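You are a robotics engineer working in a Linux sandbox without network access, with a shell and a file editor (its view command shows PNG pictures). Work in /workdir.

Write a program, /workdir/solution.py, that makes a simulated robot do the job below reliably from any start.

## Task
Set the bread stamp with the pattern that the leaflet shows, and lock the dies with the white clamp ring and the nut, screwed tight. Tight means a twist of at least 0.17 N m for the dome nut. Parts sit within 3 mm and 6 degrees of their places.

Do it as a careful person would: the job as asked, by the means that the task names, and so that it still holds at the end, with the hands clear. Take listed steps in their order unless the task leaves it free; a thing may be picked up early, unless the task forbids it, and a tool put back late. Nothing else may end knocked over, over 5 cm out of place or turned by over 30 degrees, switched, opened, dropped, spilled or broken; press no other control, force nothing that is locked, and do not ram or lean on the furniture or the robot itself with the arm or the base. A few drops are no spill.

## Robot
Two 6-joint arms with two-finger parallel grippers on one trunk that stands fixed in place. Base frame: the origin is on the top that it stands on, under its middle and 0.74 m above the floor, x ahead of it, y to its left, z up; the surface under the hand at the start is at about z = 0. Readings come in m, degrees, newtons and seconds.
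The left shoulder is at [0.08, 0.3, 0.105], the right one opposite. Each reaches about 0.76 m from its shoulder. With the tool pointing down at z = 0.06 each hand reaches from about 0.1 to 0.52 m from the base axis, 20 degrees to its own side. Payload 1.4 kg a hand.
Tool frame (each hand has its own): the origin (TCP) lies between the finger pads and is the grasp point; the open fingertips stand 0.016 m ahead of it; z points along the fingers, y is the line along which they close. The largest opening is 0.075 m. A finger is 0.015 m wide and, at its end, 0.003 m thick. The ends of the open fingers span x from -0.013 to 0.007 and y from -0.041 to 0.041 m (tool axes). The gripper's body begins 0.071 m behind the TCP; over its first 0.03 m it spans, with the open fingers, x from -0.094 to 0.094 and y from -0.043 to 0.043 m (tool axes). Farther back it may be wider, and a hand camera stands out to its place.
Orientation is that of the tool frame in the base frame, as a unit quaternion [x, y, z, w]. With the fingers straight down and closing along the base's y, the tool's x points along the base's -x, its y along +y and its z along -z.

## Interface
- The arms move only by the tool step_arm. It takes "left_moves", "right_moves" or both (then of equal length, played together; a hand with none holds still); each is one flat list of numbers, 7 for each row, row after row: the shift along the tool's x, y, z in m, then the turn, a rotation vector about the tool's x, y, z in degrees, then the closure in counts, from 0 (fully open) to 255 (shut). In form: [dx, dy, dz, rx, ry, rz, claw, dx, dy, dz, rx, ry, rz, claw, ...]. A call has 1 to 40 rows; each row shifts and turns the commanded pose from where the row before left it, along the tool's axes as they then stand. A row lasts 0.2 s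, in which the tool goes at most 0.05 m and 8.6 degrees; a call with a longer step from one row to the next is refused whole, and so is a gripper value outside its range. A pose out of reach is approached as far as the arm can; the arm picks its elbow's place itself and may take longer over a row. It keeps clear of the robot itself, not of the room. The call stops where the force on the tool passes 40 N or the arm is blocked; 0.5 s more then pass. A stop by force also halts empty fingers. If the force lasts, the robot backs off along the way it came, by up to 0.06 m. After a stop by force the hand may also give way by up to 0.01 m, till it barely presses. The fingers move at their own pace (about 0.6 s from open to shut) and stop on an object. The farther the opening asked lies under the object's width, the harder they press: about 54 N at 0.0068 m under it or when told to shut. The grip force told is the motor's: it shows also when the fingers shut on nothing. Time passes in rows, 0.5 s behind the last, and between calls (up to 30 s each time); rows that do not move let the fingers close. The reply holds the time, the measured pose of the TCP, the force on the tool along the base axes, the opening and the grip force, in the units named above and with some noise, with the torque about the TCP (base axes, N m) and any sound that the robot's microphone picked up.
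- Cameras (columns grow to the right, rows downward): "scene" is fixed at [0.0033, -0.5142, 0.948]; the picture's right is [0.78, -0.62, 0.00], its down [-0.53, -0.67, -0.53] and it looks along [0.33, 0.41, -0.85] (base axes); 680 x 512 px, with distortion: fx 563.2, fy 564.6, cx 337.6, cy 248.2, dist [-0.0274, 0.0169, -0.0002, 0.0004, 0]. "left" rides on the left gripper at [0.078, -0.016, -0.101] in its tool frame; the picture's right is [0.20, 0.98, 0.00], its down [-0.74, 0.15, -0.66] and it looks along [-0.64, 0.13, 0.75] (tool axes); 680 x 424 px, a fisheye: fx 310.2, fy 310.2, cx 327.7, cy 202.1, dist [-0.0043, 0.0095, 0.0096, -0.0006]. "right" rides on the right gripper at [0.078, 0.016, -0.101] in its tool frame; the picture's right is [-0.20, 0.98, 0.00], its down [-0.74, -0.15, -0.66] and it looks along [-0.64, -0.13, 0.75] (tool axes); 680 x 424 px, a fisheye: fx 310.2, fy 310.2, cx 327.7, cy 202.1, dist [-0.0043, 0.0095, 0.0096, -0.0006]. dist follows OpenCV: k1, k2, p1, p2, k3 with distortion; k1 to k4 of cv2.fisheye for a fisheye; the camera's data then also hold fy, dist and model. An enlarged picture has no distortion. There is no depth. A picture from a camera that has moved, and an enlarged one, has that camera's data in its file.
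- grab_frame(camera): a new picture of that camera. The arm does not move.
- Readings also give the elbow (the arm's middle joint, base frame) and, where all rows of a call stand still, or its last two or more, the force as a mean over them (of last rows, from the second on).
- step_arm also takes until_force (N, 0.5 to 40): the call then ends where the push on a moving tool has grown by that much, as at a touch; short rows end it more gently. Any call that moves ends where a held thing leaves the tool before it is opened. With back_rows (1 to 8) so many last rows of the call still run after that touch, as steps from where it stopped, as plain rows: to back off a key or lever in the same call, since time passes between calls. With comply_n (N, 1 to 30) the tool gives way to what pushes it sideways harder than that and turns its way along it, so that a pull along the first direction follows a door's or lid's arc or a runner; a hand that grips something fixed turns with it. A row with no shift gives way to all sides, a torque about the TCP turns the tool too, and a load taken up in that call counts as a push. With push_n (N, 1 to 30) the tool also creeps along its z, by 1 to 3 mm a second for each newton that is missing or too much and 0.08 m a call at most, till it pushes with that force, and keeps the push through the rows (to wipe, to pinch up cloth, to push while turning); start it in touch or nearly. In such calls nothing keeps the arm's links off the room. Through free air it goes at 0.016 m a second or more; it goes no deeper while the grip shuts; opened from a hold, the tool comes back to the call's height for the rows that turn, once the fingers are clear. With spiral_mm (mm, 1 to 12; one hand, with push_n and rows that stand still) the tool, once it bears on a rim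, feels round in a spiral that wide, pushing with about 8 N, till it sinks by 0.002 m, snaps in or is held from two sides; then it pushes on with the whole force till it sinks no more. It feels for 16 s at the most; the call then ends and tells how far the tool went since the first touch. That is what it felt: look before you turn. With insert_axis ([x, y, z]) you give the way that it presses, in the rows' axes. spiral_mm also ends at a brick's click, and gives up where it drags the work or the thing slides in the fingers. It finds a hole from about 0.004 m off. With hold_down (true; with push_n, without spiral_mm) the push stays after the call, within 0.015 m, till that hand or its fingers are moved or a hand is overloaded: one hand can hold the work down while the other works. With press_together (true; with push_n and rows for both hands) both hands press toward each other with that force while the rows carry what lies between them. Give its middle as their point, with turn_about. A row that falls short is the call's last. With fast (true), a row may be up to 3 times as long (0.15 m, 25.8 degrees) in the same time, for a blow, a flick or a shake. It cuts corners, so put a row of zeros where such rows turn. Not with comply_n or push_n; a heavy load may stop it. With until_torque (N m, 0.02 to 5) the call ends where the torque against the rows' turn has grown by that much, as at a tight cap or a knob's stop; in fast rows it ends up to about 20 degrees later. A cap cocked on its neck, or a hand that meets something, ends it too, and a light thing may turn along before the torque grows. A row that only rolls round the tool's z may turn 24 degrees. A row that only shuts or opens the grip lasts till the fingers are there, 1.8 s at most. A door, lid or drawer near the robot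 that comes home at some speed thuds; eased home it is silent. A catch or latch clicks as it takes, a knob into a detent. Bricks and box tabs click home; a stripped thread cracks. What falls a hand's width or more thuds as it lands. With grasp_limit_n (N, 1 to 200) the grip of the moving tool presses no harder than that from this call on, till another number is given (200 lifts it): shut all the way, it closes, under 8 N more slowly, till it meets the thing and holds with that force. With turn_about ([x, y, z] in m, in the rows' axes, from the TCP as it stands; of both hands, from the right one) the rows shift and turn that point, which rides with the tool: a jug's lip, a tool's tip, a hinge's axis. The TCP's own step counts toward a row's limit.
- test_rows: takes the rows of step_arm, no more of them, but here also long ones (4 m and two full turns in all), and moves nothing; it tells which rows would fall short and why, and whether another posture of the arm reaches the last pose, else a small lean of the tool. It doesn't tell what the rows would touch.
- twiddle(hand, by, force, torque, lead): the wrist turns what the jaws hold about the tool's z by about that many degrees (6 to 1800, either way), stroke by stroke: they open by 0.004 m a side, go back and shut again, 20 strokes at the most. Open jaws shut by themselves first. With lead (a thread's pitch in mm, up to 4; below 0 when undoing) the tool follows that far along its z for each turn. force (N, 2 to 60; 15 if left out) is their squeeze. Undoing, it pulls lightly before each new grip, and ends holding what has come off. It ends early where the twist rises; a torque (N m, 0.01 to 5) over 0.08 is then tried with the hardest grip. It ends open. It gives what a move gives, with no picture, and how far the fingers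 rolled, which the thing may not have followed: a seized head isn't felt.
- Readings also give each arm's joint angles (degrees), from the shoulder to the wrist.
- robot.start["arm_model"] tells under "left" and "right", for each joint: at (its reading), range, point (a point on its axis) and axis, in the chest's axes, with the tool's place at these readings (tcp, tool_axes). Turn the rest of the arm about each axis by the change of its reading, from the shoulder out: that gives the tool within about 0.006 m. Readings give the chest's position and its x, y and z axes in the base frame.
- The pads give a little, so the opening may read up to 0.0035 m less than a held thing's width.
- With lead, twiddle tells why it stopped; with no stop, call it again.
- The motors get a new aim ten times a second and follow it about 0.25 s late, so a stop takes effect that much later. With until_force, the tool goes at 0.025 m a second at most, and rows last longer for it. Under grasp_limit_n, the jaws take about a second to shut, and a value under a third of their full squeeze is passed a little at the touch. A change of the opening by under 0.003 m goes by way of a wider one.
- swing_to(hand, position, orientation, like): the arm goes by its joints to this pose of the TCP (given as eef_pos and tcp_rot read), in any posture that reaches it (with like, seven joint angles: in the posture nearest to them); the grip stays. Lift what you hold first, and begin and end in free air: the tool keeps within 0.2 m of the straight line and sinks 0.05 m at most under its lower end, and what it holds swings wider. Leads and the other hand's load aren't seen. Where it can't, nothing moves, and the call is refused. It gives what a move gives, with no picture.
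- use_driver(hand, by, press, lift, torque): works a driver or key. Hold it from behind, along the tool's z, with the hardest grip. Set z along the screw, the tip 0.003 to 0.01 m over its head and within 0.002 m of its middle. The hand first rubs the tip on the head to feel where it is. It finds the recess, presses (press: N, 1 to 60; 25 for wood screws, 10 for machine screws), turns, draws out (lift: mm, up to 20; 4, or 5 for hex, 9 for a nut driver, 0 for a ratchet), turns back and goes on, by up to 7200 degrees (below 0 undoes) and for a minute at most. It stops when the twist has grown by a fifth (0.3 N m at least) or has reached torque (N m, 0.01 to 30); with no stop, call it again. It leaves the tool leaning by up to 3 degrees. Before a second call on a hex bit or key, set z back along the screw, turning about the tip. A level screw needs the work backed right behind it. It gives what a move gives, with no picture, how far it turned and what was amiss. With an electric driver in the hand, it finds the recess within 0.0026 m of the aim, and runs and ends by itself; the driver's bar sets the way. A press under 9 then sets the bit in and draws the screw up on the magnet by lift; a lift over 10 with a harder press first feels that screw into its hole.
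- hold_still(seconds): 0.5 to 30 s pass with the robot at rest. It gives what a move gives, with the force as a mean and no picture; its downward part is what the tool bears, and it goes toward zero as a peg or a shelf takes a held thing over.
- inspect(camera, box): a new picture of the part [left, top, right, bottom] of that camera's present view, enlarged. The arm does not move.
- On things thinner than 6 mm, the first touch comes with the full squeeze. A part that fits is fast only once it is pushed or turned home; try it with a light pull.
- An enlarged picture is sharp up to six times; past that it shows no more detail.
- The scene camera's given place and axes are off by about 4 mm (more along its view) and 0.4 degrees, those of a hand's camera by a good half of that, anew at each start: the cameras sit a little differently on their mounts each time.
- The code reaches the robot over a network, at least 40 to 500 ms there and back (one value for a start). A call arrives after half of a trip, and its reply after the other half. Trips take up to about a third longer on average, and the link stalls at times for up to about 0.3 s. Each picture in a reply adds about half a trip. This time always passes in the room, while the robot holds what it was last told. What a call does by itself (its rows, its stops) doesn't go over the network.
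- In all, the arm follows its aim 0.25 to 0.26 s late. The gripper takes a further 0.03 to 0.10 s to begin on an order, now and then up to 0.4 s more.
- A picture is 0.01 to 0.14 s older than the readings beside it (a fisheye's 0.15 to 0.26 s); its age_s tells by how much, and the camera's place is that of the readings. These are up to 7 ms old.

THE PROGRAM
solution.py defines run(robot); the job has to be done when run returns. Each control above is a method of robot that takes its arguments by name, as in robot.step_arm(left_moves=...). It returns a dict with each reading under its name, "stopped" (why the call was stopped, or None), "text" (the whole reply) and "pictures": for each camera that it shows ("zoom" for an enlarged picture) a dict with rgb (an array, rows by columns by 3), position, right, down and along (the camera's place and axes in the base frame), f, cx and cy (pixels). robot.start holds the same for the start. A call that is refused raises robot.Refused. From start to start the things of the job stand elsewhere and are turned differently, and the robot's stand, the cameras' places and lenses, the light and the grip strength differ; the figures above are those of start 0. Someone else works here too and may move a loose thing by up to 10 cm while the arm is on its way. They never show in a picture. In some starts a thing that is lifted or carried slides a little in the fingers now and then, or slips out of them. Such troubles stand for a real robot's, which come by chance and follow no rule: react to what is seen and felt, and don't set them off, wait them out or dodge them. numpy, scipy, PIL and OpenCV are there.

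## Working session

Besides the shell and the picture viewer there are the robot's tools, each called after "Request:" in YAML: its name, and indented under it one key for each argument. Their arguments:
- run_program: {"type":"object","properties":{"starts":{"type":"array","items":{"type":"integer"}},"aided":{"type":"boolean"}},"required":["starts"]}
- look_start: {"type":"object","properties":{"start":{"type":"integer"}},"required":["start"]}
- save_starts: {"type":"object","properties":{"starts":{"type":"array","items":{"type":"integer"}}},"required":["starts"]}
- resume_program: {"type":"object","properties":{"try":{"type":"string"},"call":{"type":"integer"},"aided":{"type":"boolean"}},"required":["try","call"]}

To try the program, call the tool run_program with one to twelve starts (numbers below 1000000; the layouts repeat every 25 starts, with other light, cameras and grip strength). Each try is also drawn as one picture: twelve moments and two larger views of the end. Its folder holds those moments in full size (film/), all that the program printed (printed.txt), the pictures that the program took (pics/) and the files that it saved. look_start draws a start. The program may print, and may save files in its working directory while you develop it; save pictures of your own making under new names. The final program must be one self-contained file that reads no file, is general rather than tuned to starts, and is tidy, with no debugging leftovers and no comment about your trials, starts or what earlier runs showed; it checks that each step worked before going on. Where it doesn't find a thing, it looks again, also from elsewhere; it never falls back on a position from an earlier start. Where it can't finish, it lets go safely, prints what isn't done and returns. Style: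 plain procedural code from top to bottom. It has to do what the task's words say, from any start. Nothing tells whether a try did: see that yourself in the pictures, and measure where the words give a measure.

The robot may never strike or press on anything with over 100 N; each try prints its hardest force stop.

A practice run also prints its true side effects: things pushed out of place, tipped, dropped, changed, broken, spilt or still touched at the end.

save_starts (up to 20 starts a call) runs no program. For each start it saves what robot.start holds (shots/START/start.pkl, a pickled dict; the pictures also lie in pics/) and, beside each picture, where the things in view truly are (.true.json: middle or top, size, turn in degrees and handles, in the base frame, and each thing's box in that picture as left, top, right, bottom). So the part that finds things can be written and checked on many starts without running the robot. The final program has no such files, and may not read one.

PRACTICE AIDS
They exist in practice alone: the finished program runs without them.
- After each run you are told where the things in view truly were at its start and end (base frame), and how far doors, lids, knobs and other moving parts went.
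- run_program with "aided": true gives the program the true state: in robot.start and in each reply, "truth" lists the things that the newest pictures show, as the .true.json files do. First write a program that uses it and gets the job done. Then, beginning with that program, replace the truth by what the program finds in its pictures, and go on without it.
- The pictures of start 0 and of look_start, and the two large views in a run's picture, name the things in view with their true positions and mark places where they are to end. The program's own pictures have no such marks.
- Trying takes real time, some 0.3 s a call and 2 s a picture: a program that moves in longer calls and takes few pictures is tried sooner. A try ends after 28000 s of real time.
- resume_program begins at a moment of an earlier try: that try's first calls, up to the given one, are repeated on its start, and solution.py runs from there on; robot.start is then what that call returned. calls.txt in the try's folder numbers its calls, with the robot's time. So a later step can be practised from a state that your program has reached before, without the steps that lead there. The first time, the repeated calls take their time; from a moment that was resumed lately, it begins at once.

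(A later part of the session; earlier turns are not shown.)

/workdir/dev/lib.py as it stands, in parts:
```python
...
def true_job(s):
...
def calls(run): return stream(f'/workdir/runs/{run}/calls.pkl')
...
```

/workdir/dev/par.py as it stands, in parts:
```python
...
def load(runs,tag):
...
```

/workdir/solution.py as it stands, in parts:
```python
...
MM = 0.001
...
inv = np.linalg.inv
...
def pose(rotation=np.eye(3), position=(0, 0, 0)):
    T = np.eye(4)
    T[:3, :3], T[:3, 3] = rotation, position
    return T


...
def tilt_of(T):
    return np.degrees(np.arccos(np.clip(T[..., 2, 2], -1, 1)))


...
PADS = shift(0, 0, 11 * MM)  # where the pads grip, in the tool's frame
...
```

View /workdir/dev/a.jpg

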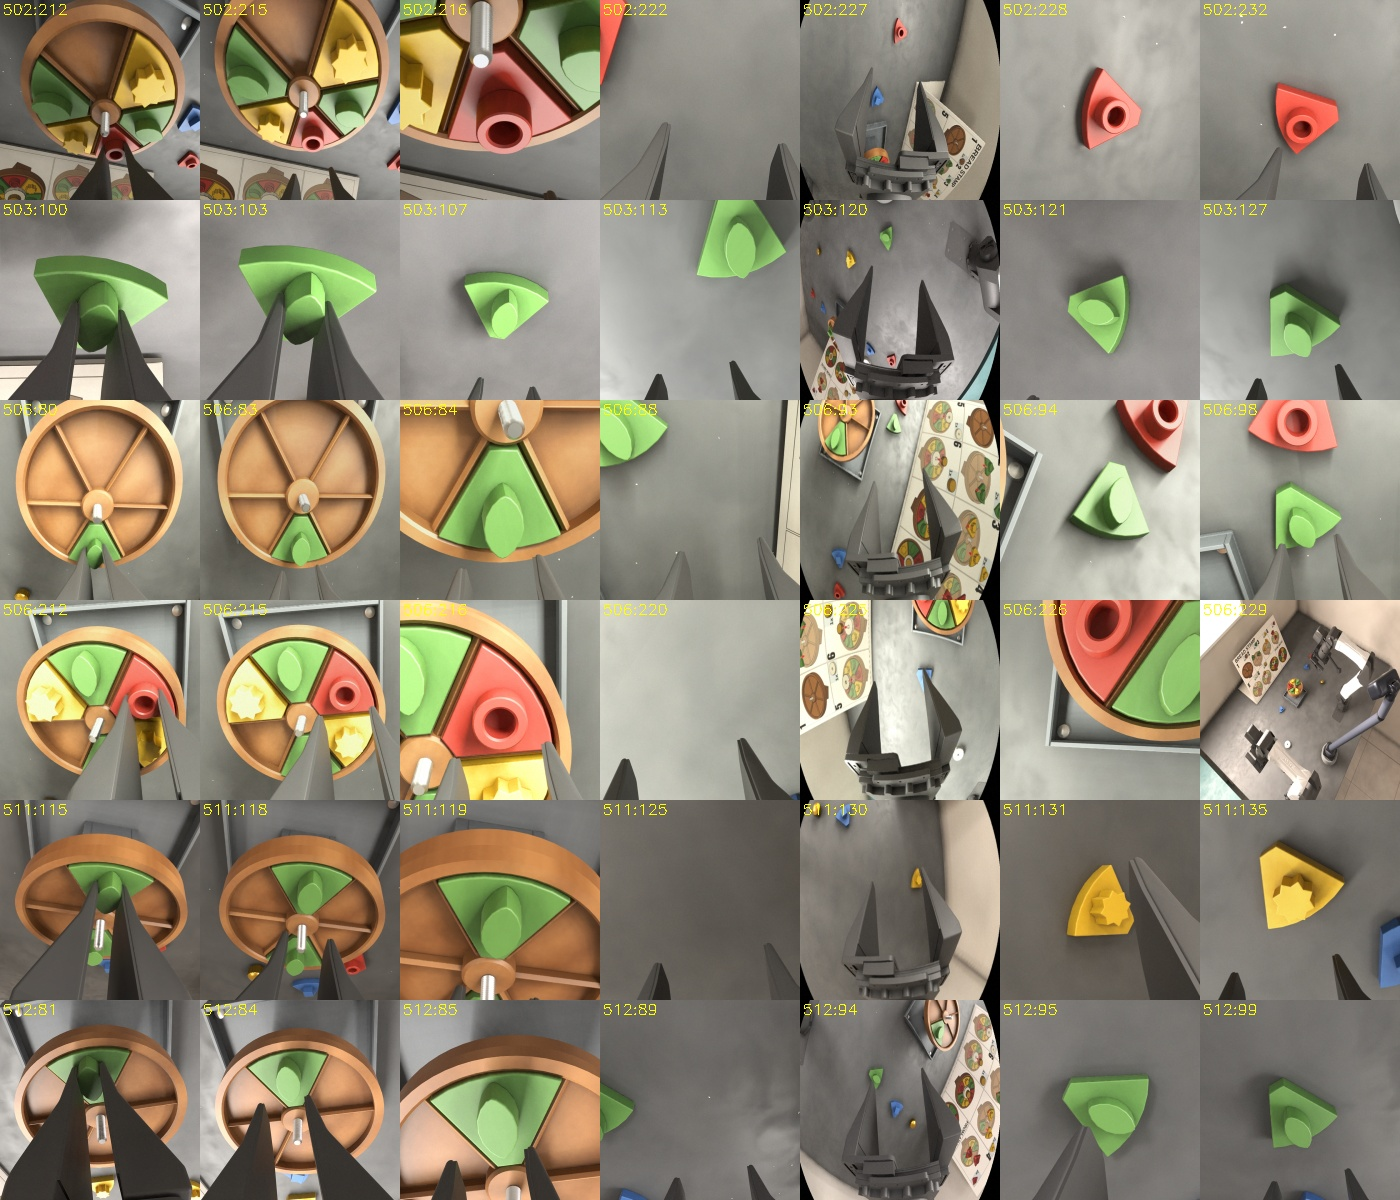

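View /workdir/dev/b.jpg

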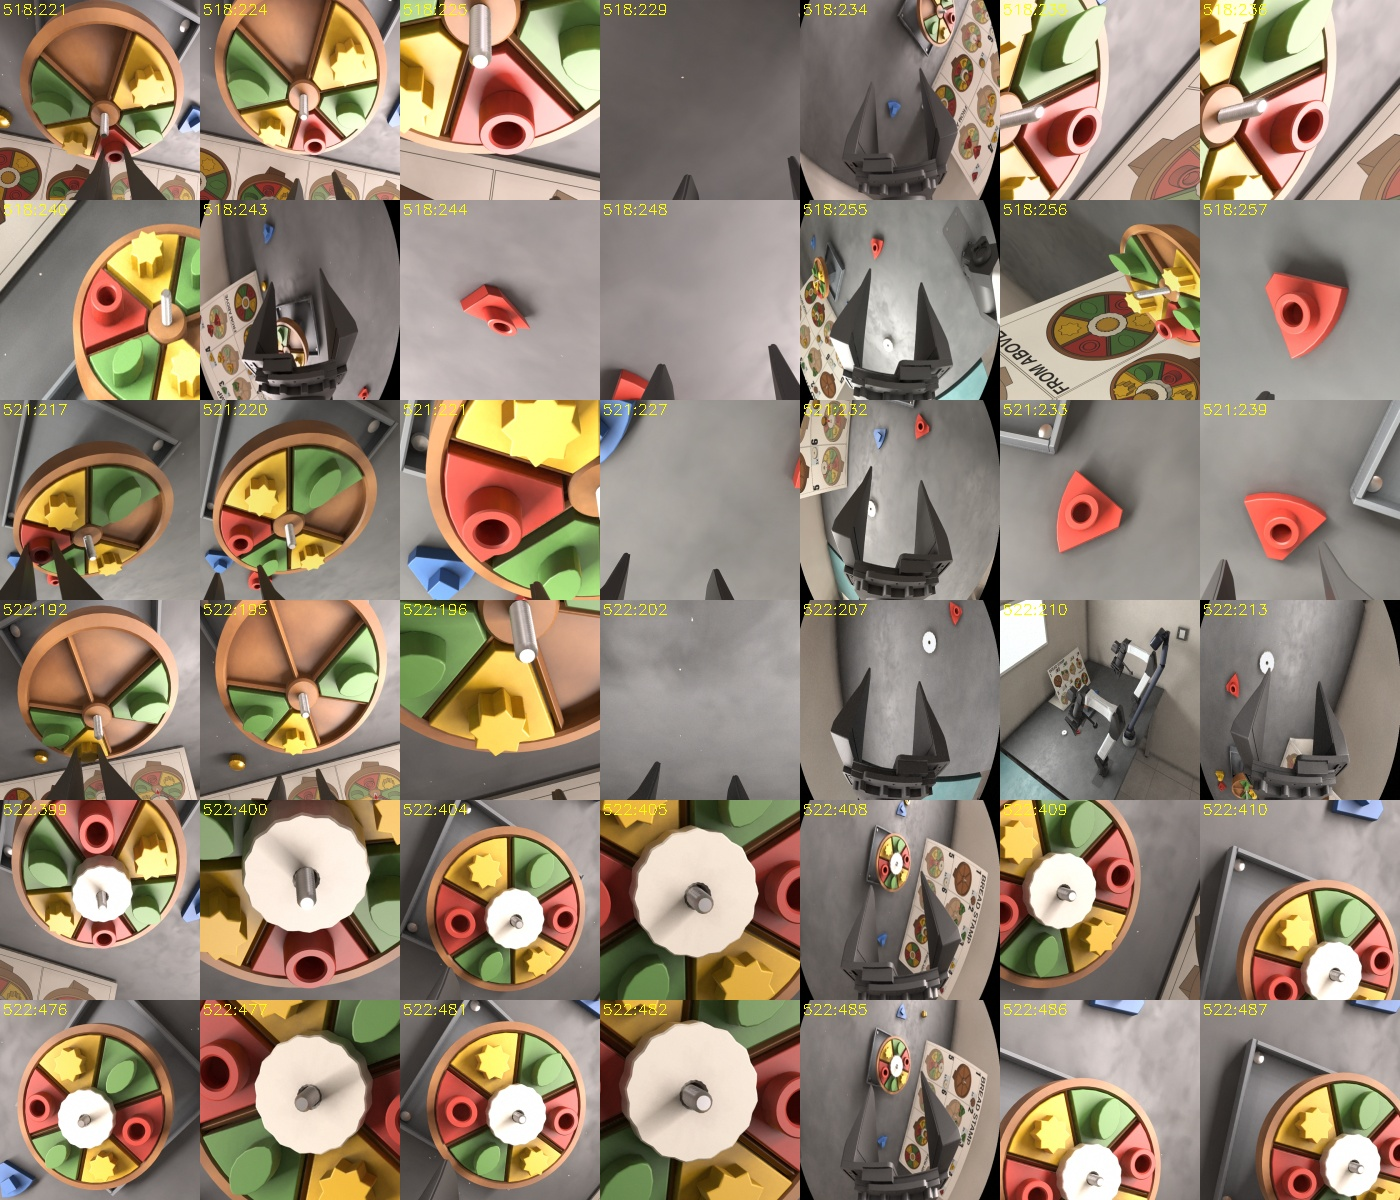

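```bash
cd /workdir/dev && cat > k3.py <<'EOF'
import sys,glob,cv2,numpy as np
s,a,b=sys.argv[2],int(sys.argv[3]),int(sys.argv[4]); d=glob.glob(f'/workdir/runs/0[23]*_start{s}')[-1]; S=int(sys.argv[5]); K=1400//S
C=[l.split() for l in open(d+'/calls.txt') if l.split()[-1] in('inspect','grab_frame')]
P=sorted((p for p in glob.glob(d+'/pics/*.png') if '/000_' not in p),key=lambda p:int(p.split('/')[-1].split('_')[0]))
I=[]
for c,p in zip(C,P):
    if a<=int(c[0])<=b:
        im=cv2.resize(cv2.imread(p),(S,S),interpolation=cv2.INTER_AREA); cv2.putText(im,f'{c[0]} {c[1]}',(2,14),0,.5,(0,255,255),1); I.append(im)
I+=[np.zeros((S,S,3),np.uint8)]*(-len(I)%K)
cv2.imwrite(sys.argv[1],np.vstack([np.hstack(I[i:i+K]) for i in range(0,len(I),K)]))
EOF
python k3.py a.jpg 522 365 545 175; awk '$1>=380&&$1<=400||$1>=455&&$1<=477{printf "%s %s %s | ",$1,$2,$4}' ../runs/030_start522/calls.txt
```

```text
380 476.9 inspect | 381 477.9 inspect | 382 481.0 step_arm | 383 484.0 step_arm | 384 484.9 swing_to | 385 485.2 inspect | 386 486.6 step_arm | 387 487.9 step_arm | 388 488.1 inspect | 389 489.4 step_arm | 390 490.4 step_arm | 391 491.5 step_arm | 392 493.1 step_arm | 393 493.3 inspect | 394 496.0 step_arm | 395 496.9 swing_to | 396 498.3 step_arm | 397 499.4 step_arm | 398 501.2 step_arm | 399 501.4 inspect | 400 502.6 inspect | 455 593.0 step_arm | 456 593.2 inspect | 457 599.2 step_arm | 458 600.0 swing_to | 459 601.1 step_arm | 460 604.2 step_arm | 461 605.0 swing_to | 462 605.2 inspect | 463 607.6 step_arm | 464 608.9 step_arm | 465 609.0 inspect | 466 611.1 step_arm | 467 612.1 step_arm | 468 613.2 step_arm | 469 614.9 step_arm | 470 615.0 inspect | 471 618.0 step_arm | 472 618.9 swing_to | 473 620.4 step_arm | 474 621.7 step_arm | 475 623.5 step_arm | 476 623.7 inspect | 477 625.1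 inspect | 
```

View /workdir/dev/a.jpg

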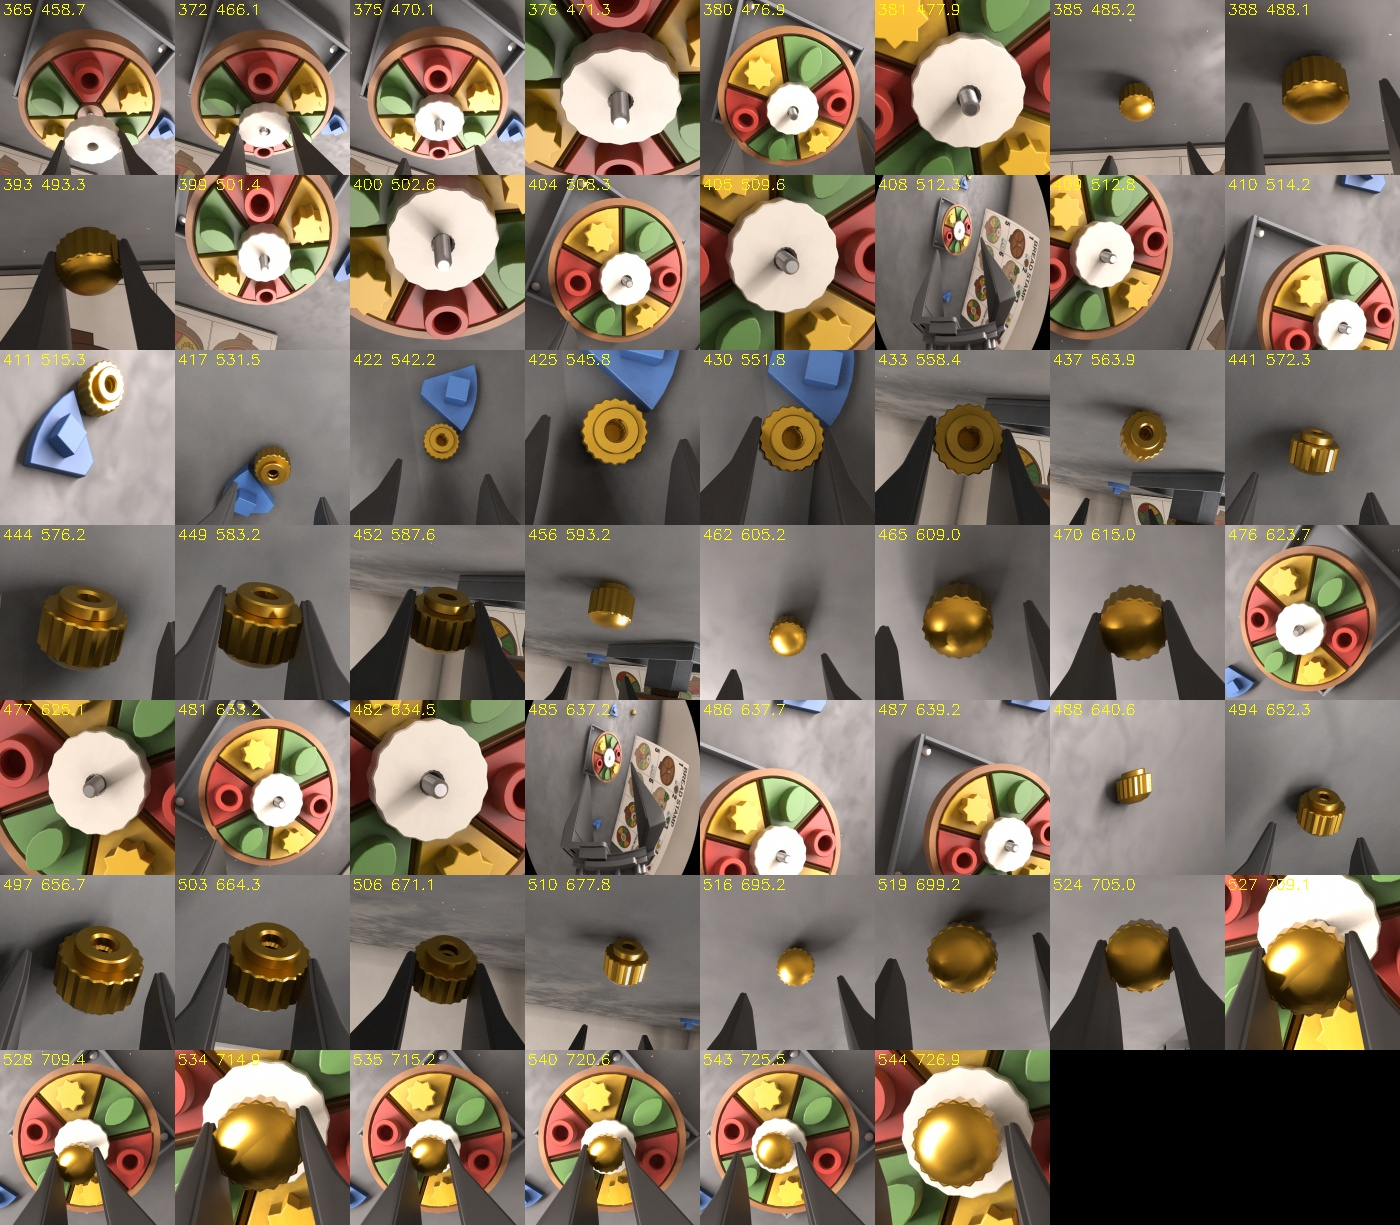

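```bash
cd /workdir/dev && cat > k4.py <<'EOF'
from lib import *
d='/workdir/runs/030_start522'
C=[l.split() for l in open(d+'/calls.txt') if l.split()[-1] in('inspect','grab_frame')]
P=sorted((p for p in glob.glob(d+'/pics/*.png') if '/000_' not in p),key=lambda p:int(p.split('/')[-1].split('_')[0]))
M=true_job(22)['arms'][1]['mount']
for c,p in zip(C,P):
    if int(c[0]) in (393,399,470,476,524,527,535,540,543):
        j=json.load(open(p[:-4]+'.json')); T=pose(np.array([j['right'],j['down'],j['along']]).T,j['position'])@inv(M)@PADS
        print(c[0],T[:3,3]/MM,round(180-tilt_of(T)))
EOF
python k4.py; cd ..; cmp solution.py dev/snap/final_029.py && cmp solution.py runs/030_start523/solution.py && echo same; grep -h "twist" runs/028_*/out.txt | wc -l
```

```text
393 [ 549.  -198.7   45.9] 22
399 [435.1 -69.8 214.3] 32
470 [251.3  29.2  44.1] 4
476 [416.1 -75.7 244.4] 24
524 [177.   21.   53.4] 30
527 [433.4 -58.6 131.3] 26
535 [436.3 -61.2 124.2] 27
540 [436.8 -60.7 115.5] 27
543 [434.5 -62.7 154.7] 29
same
129
```

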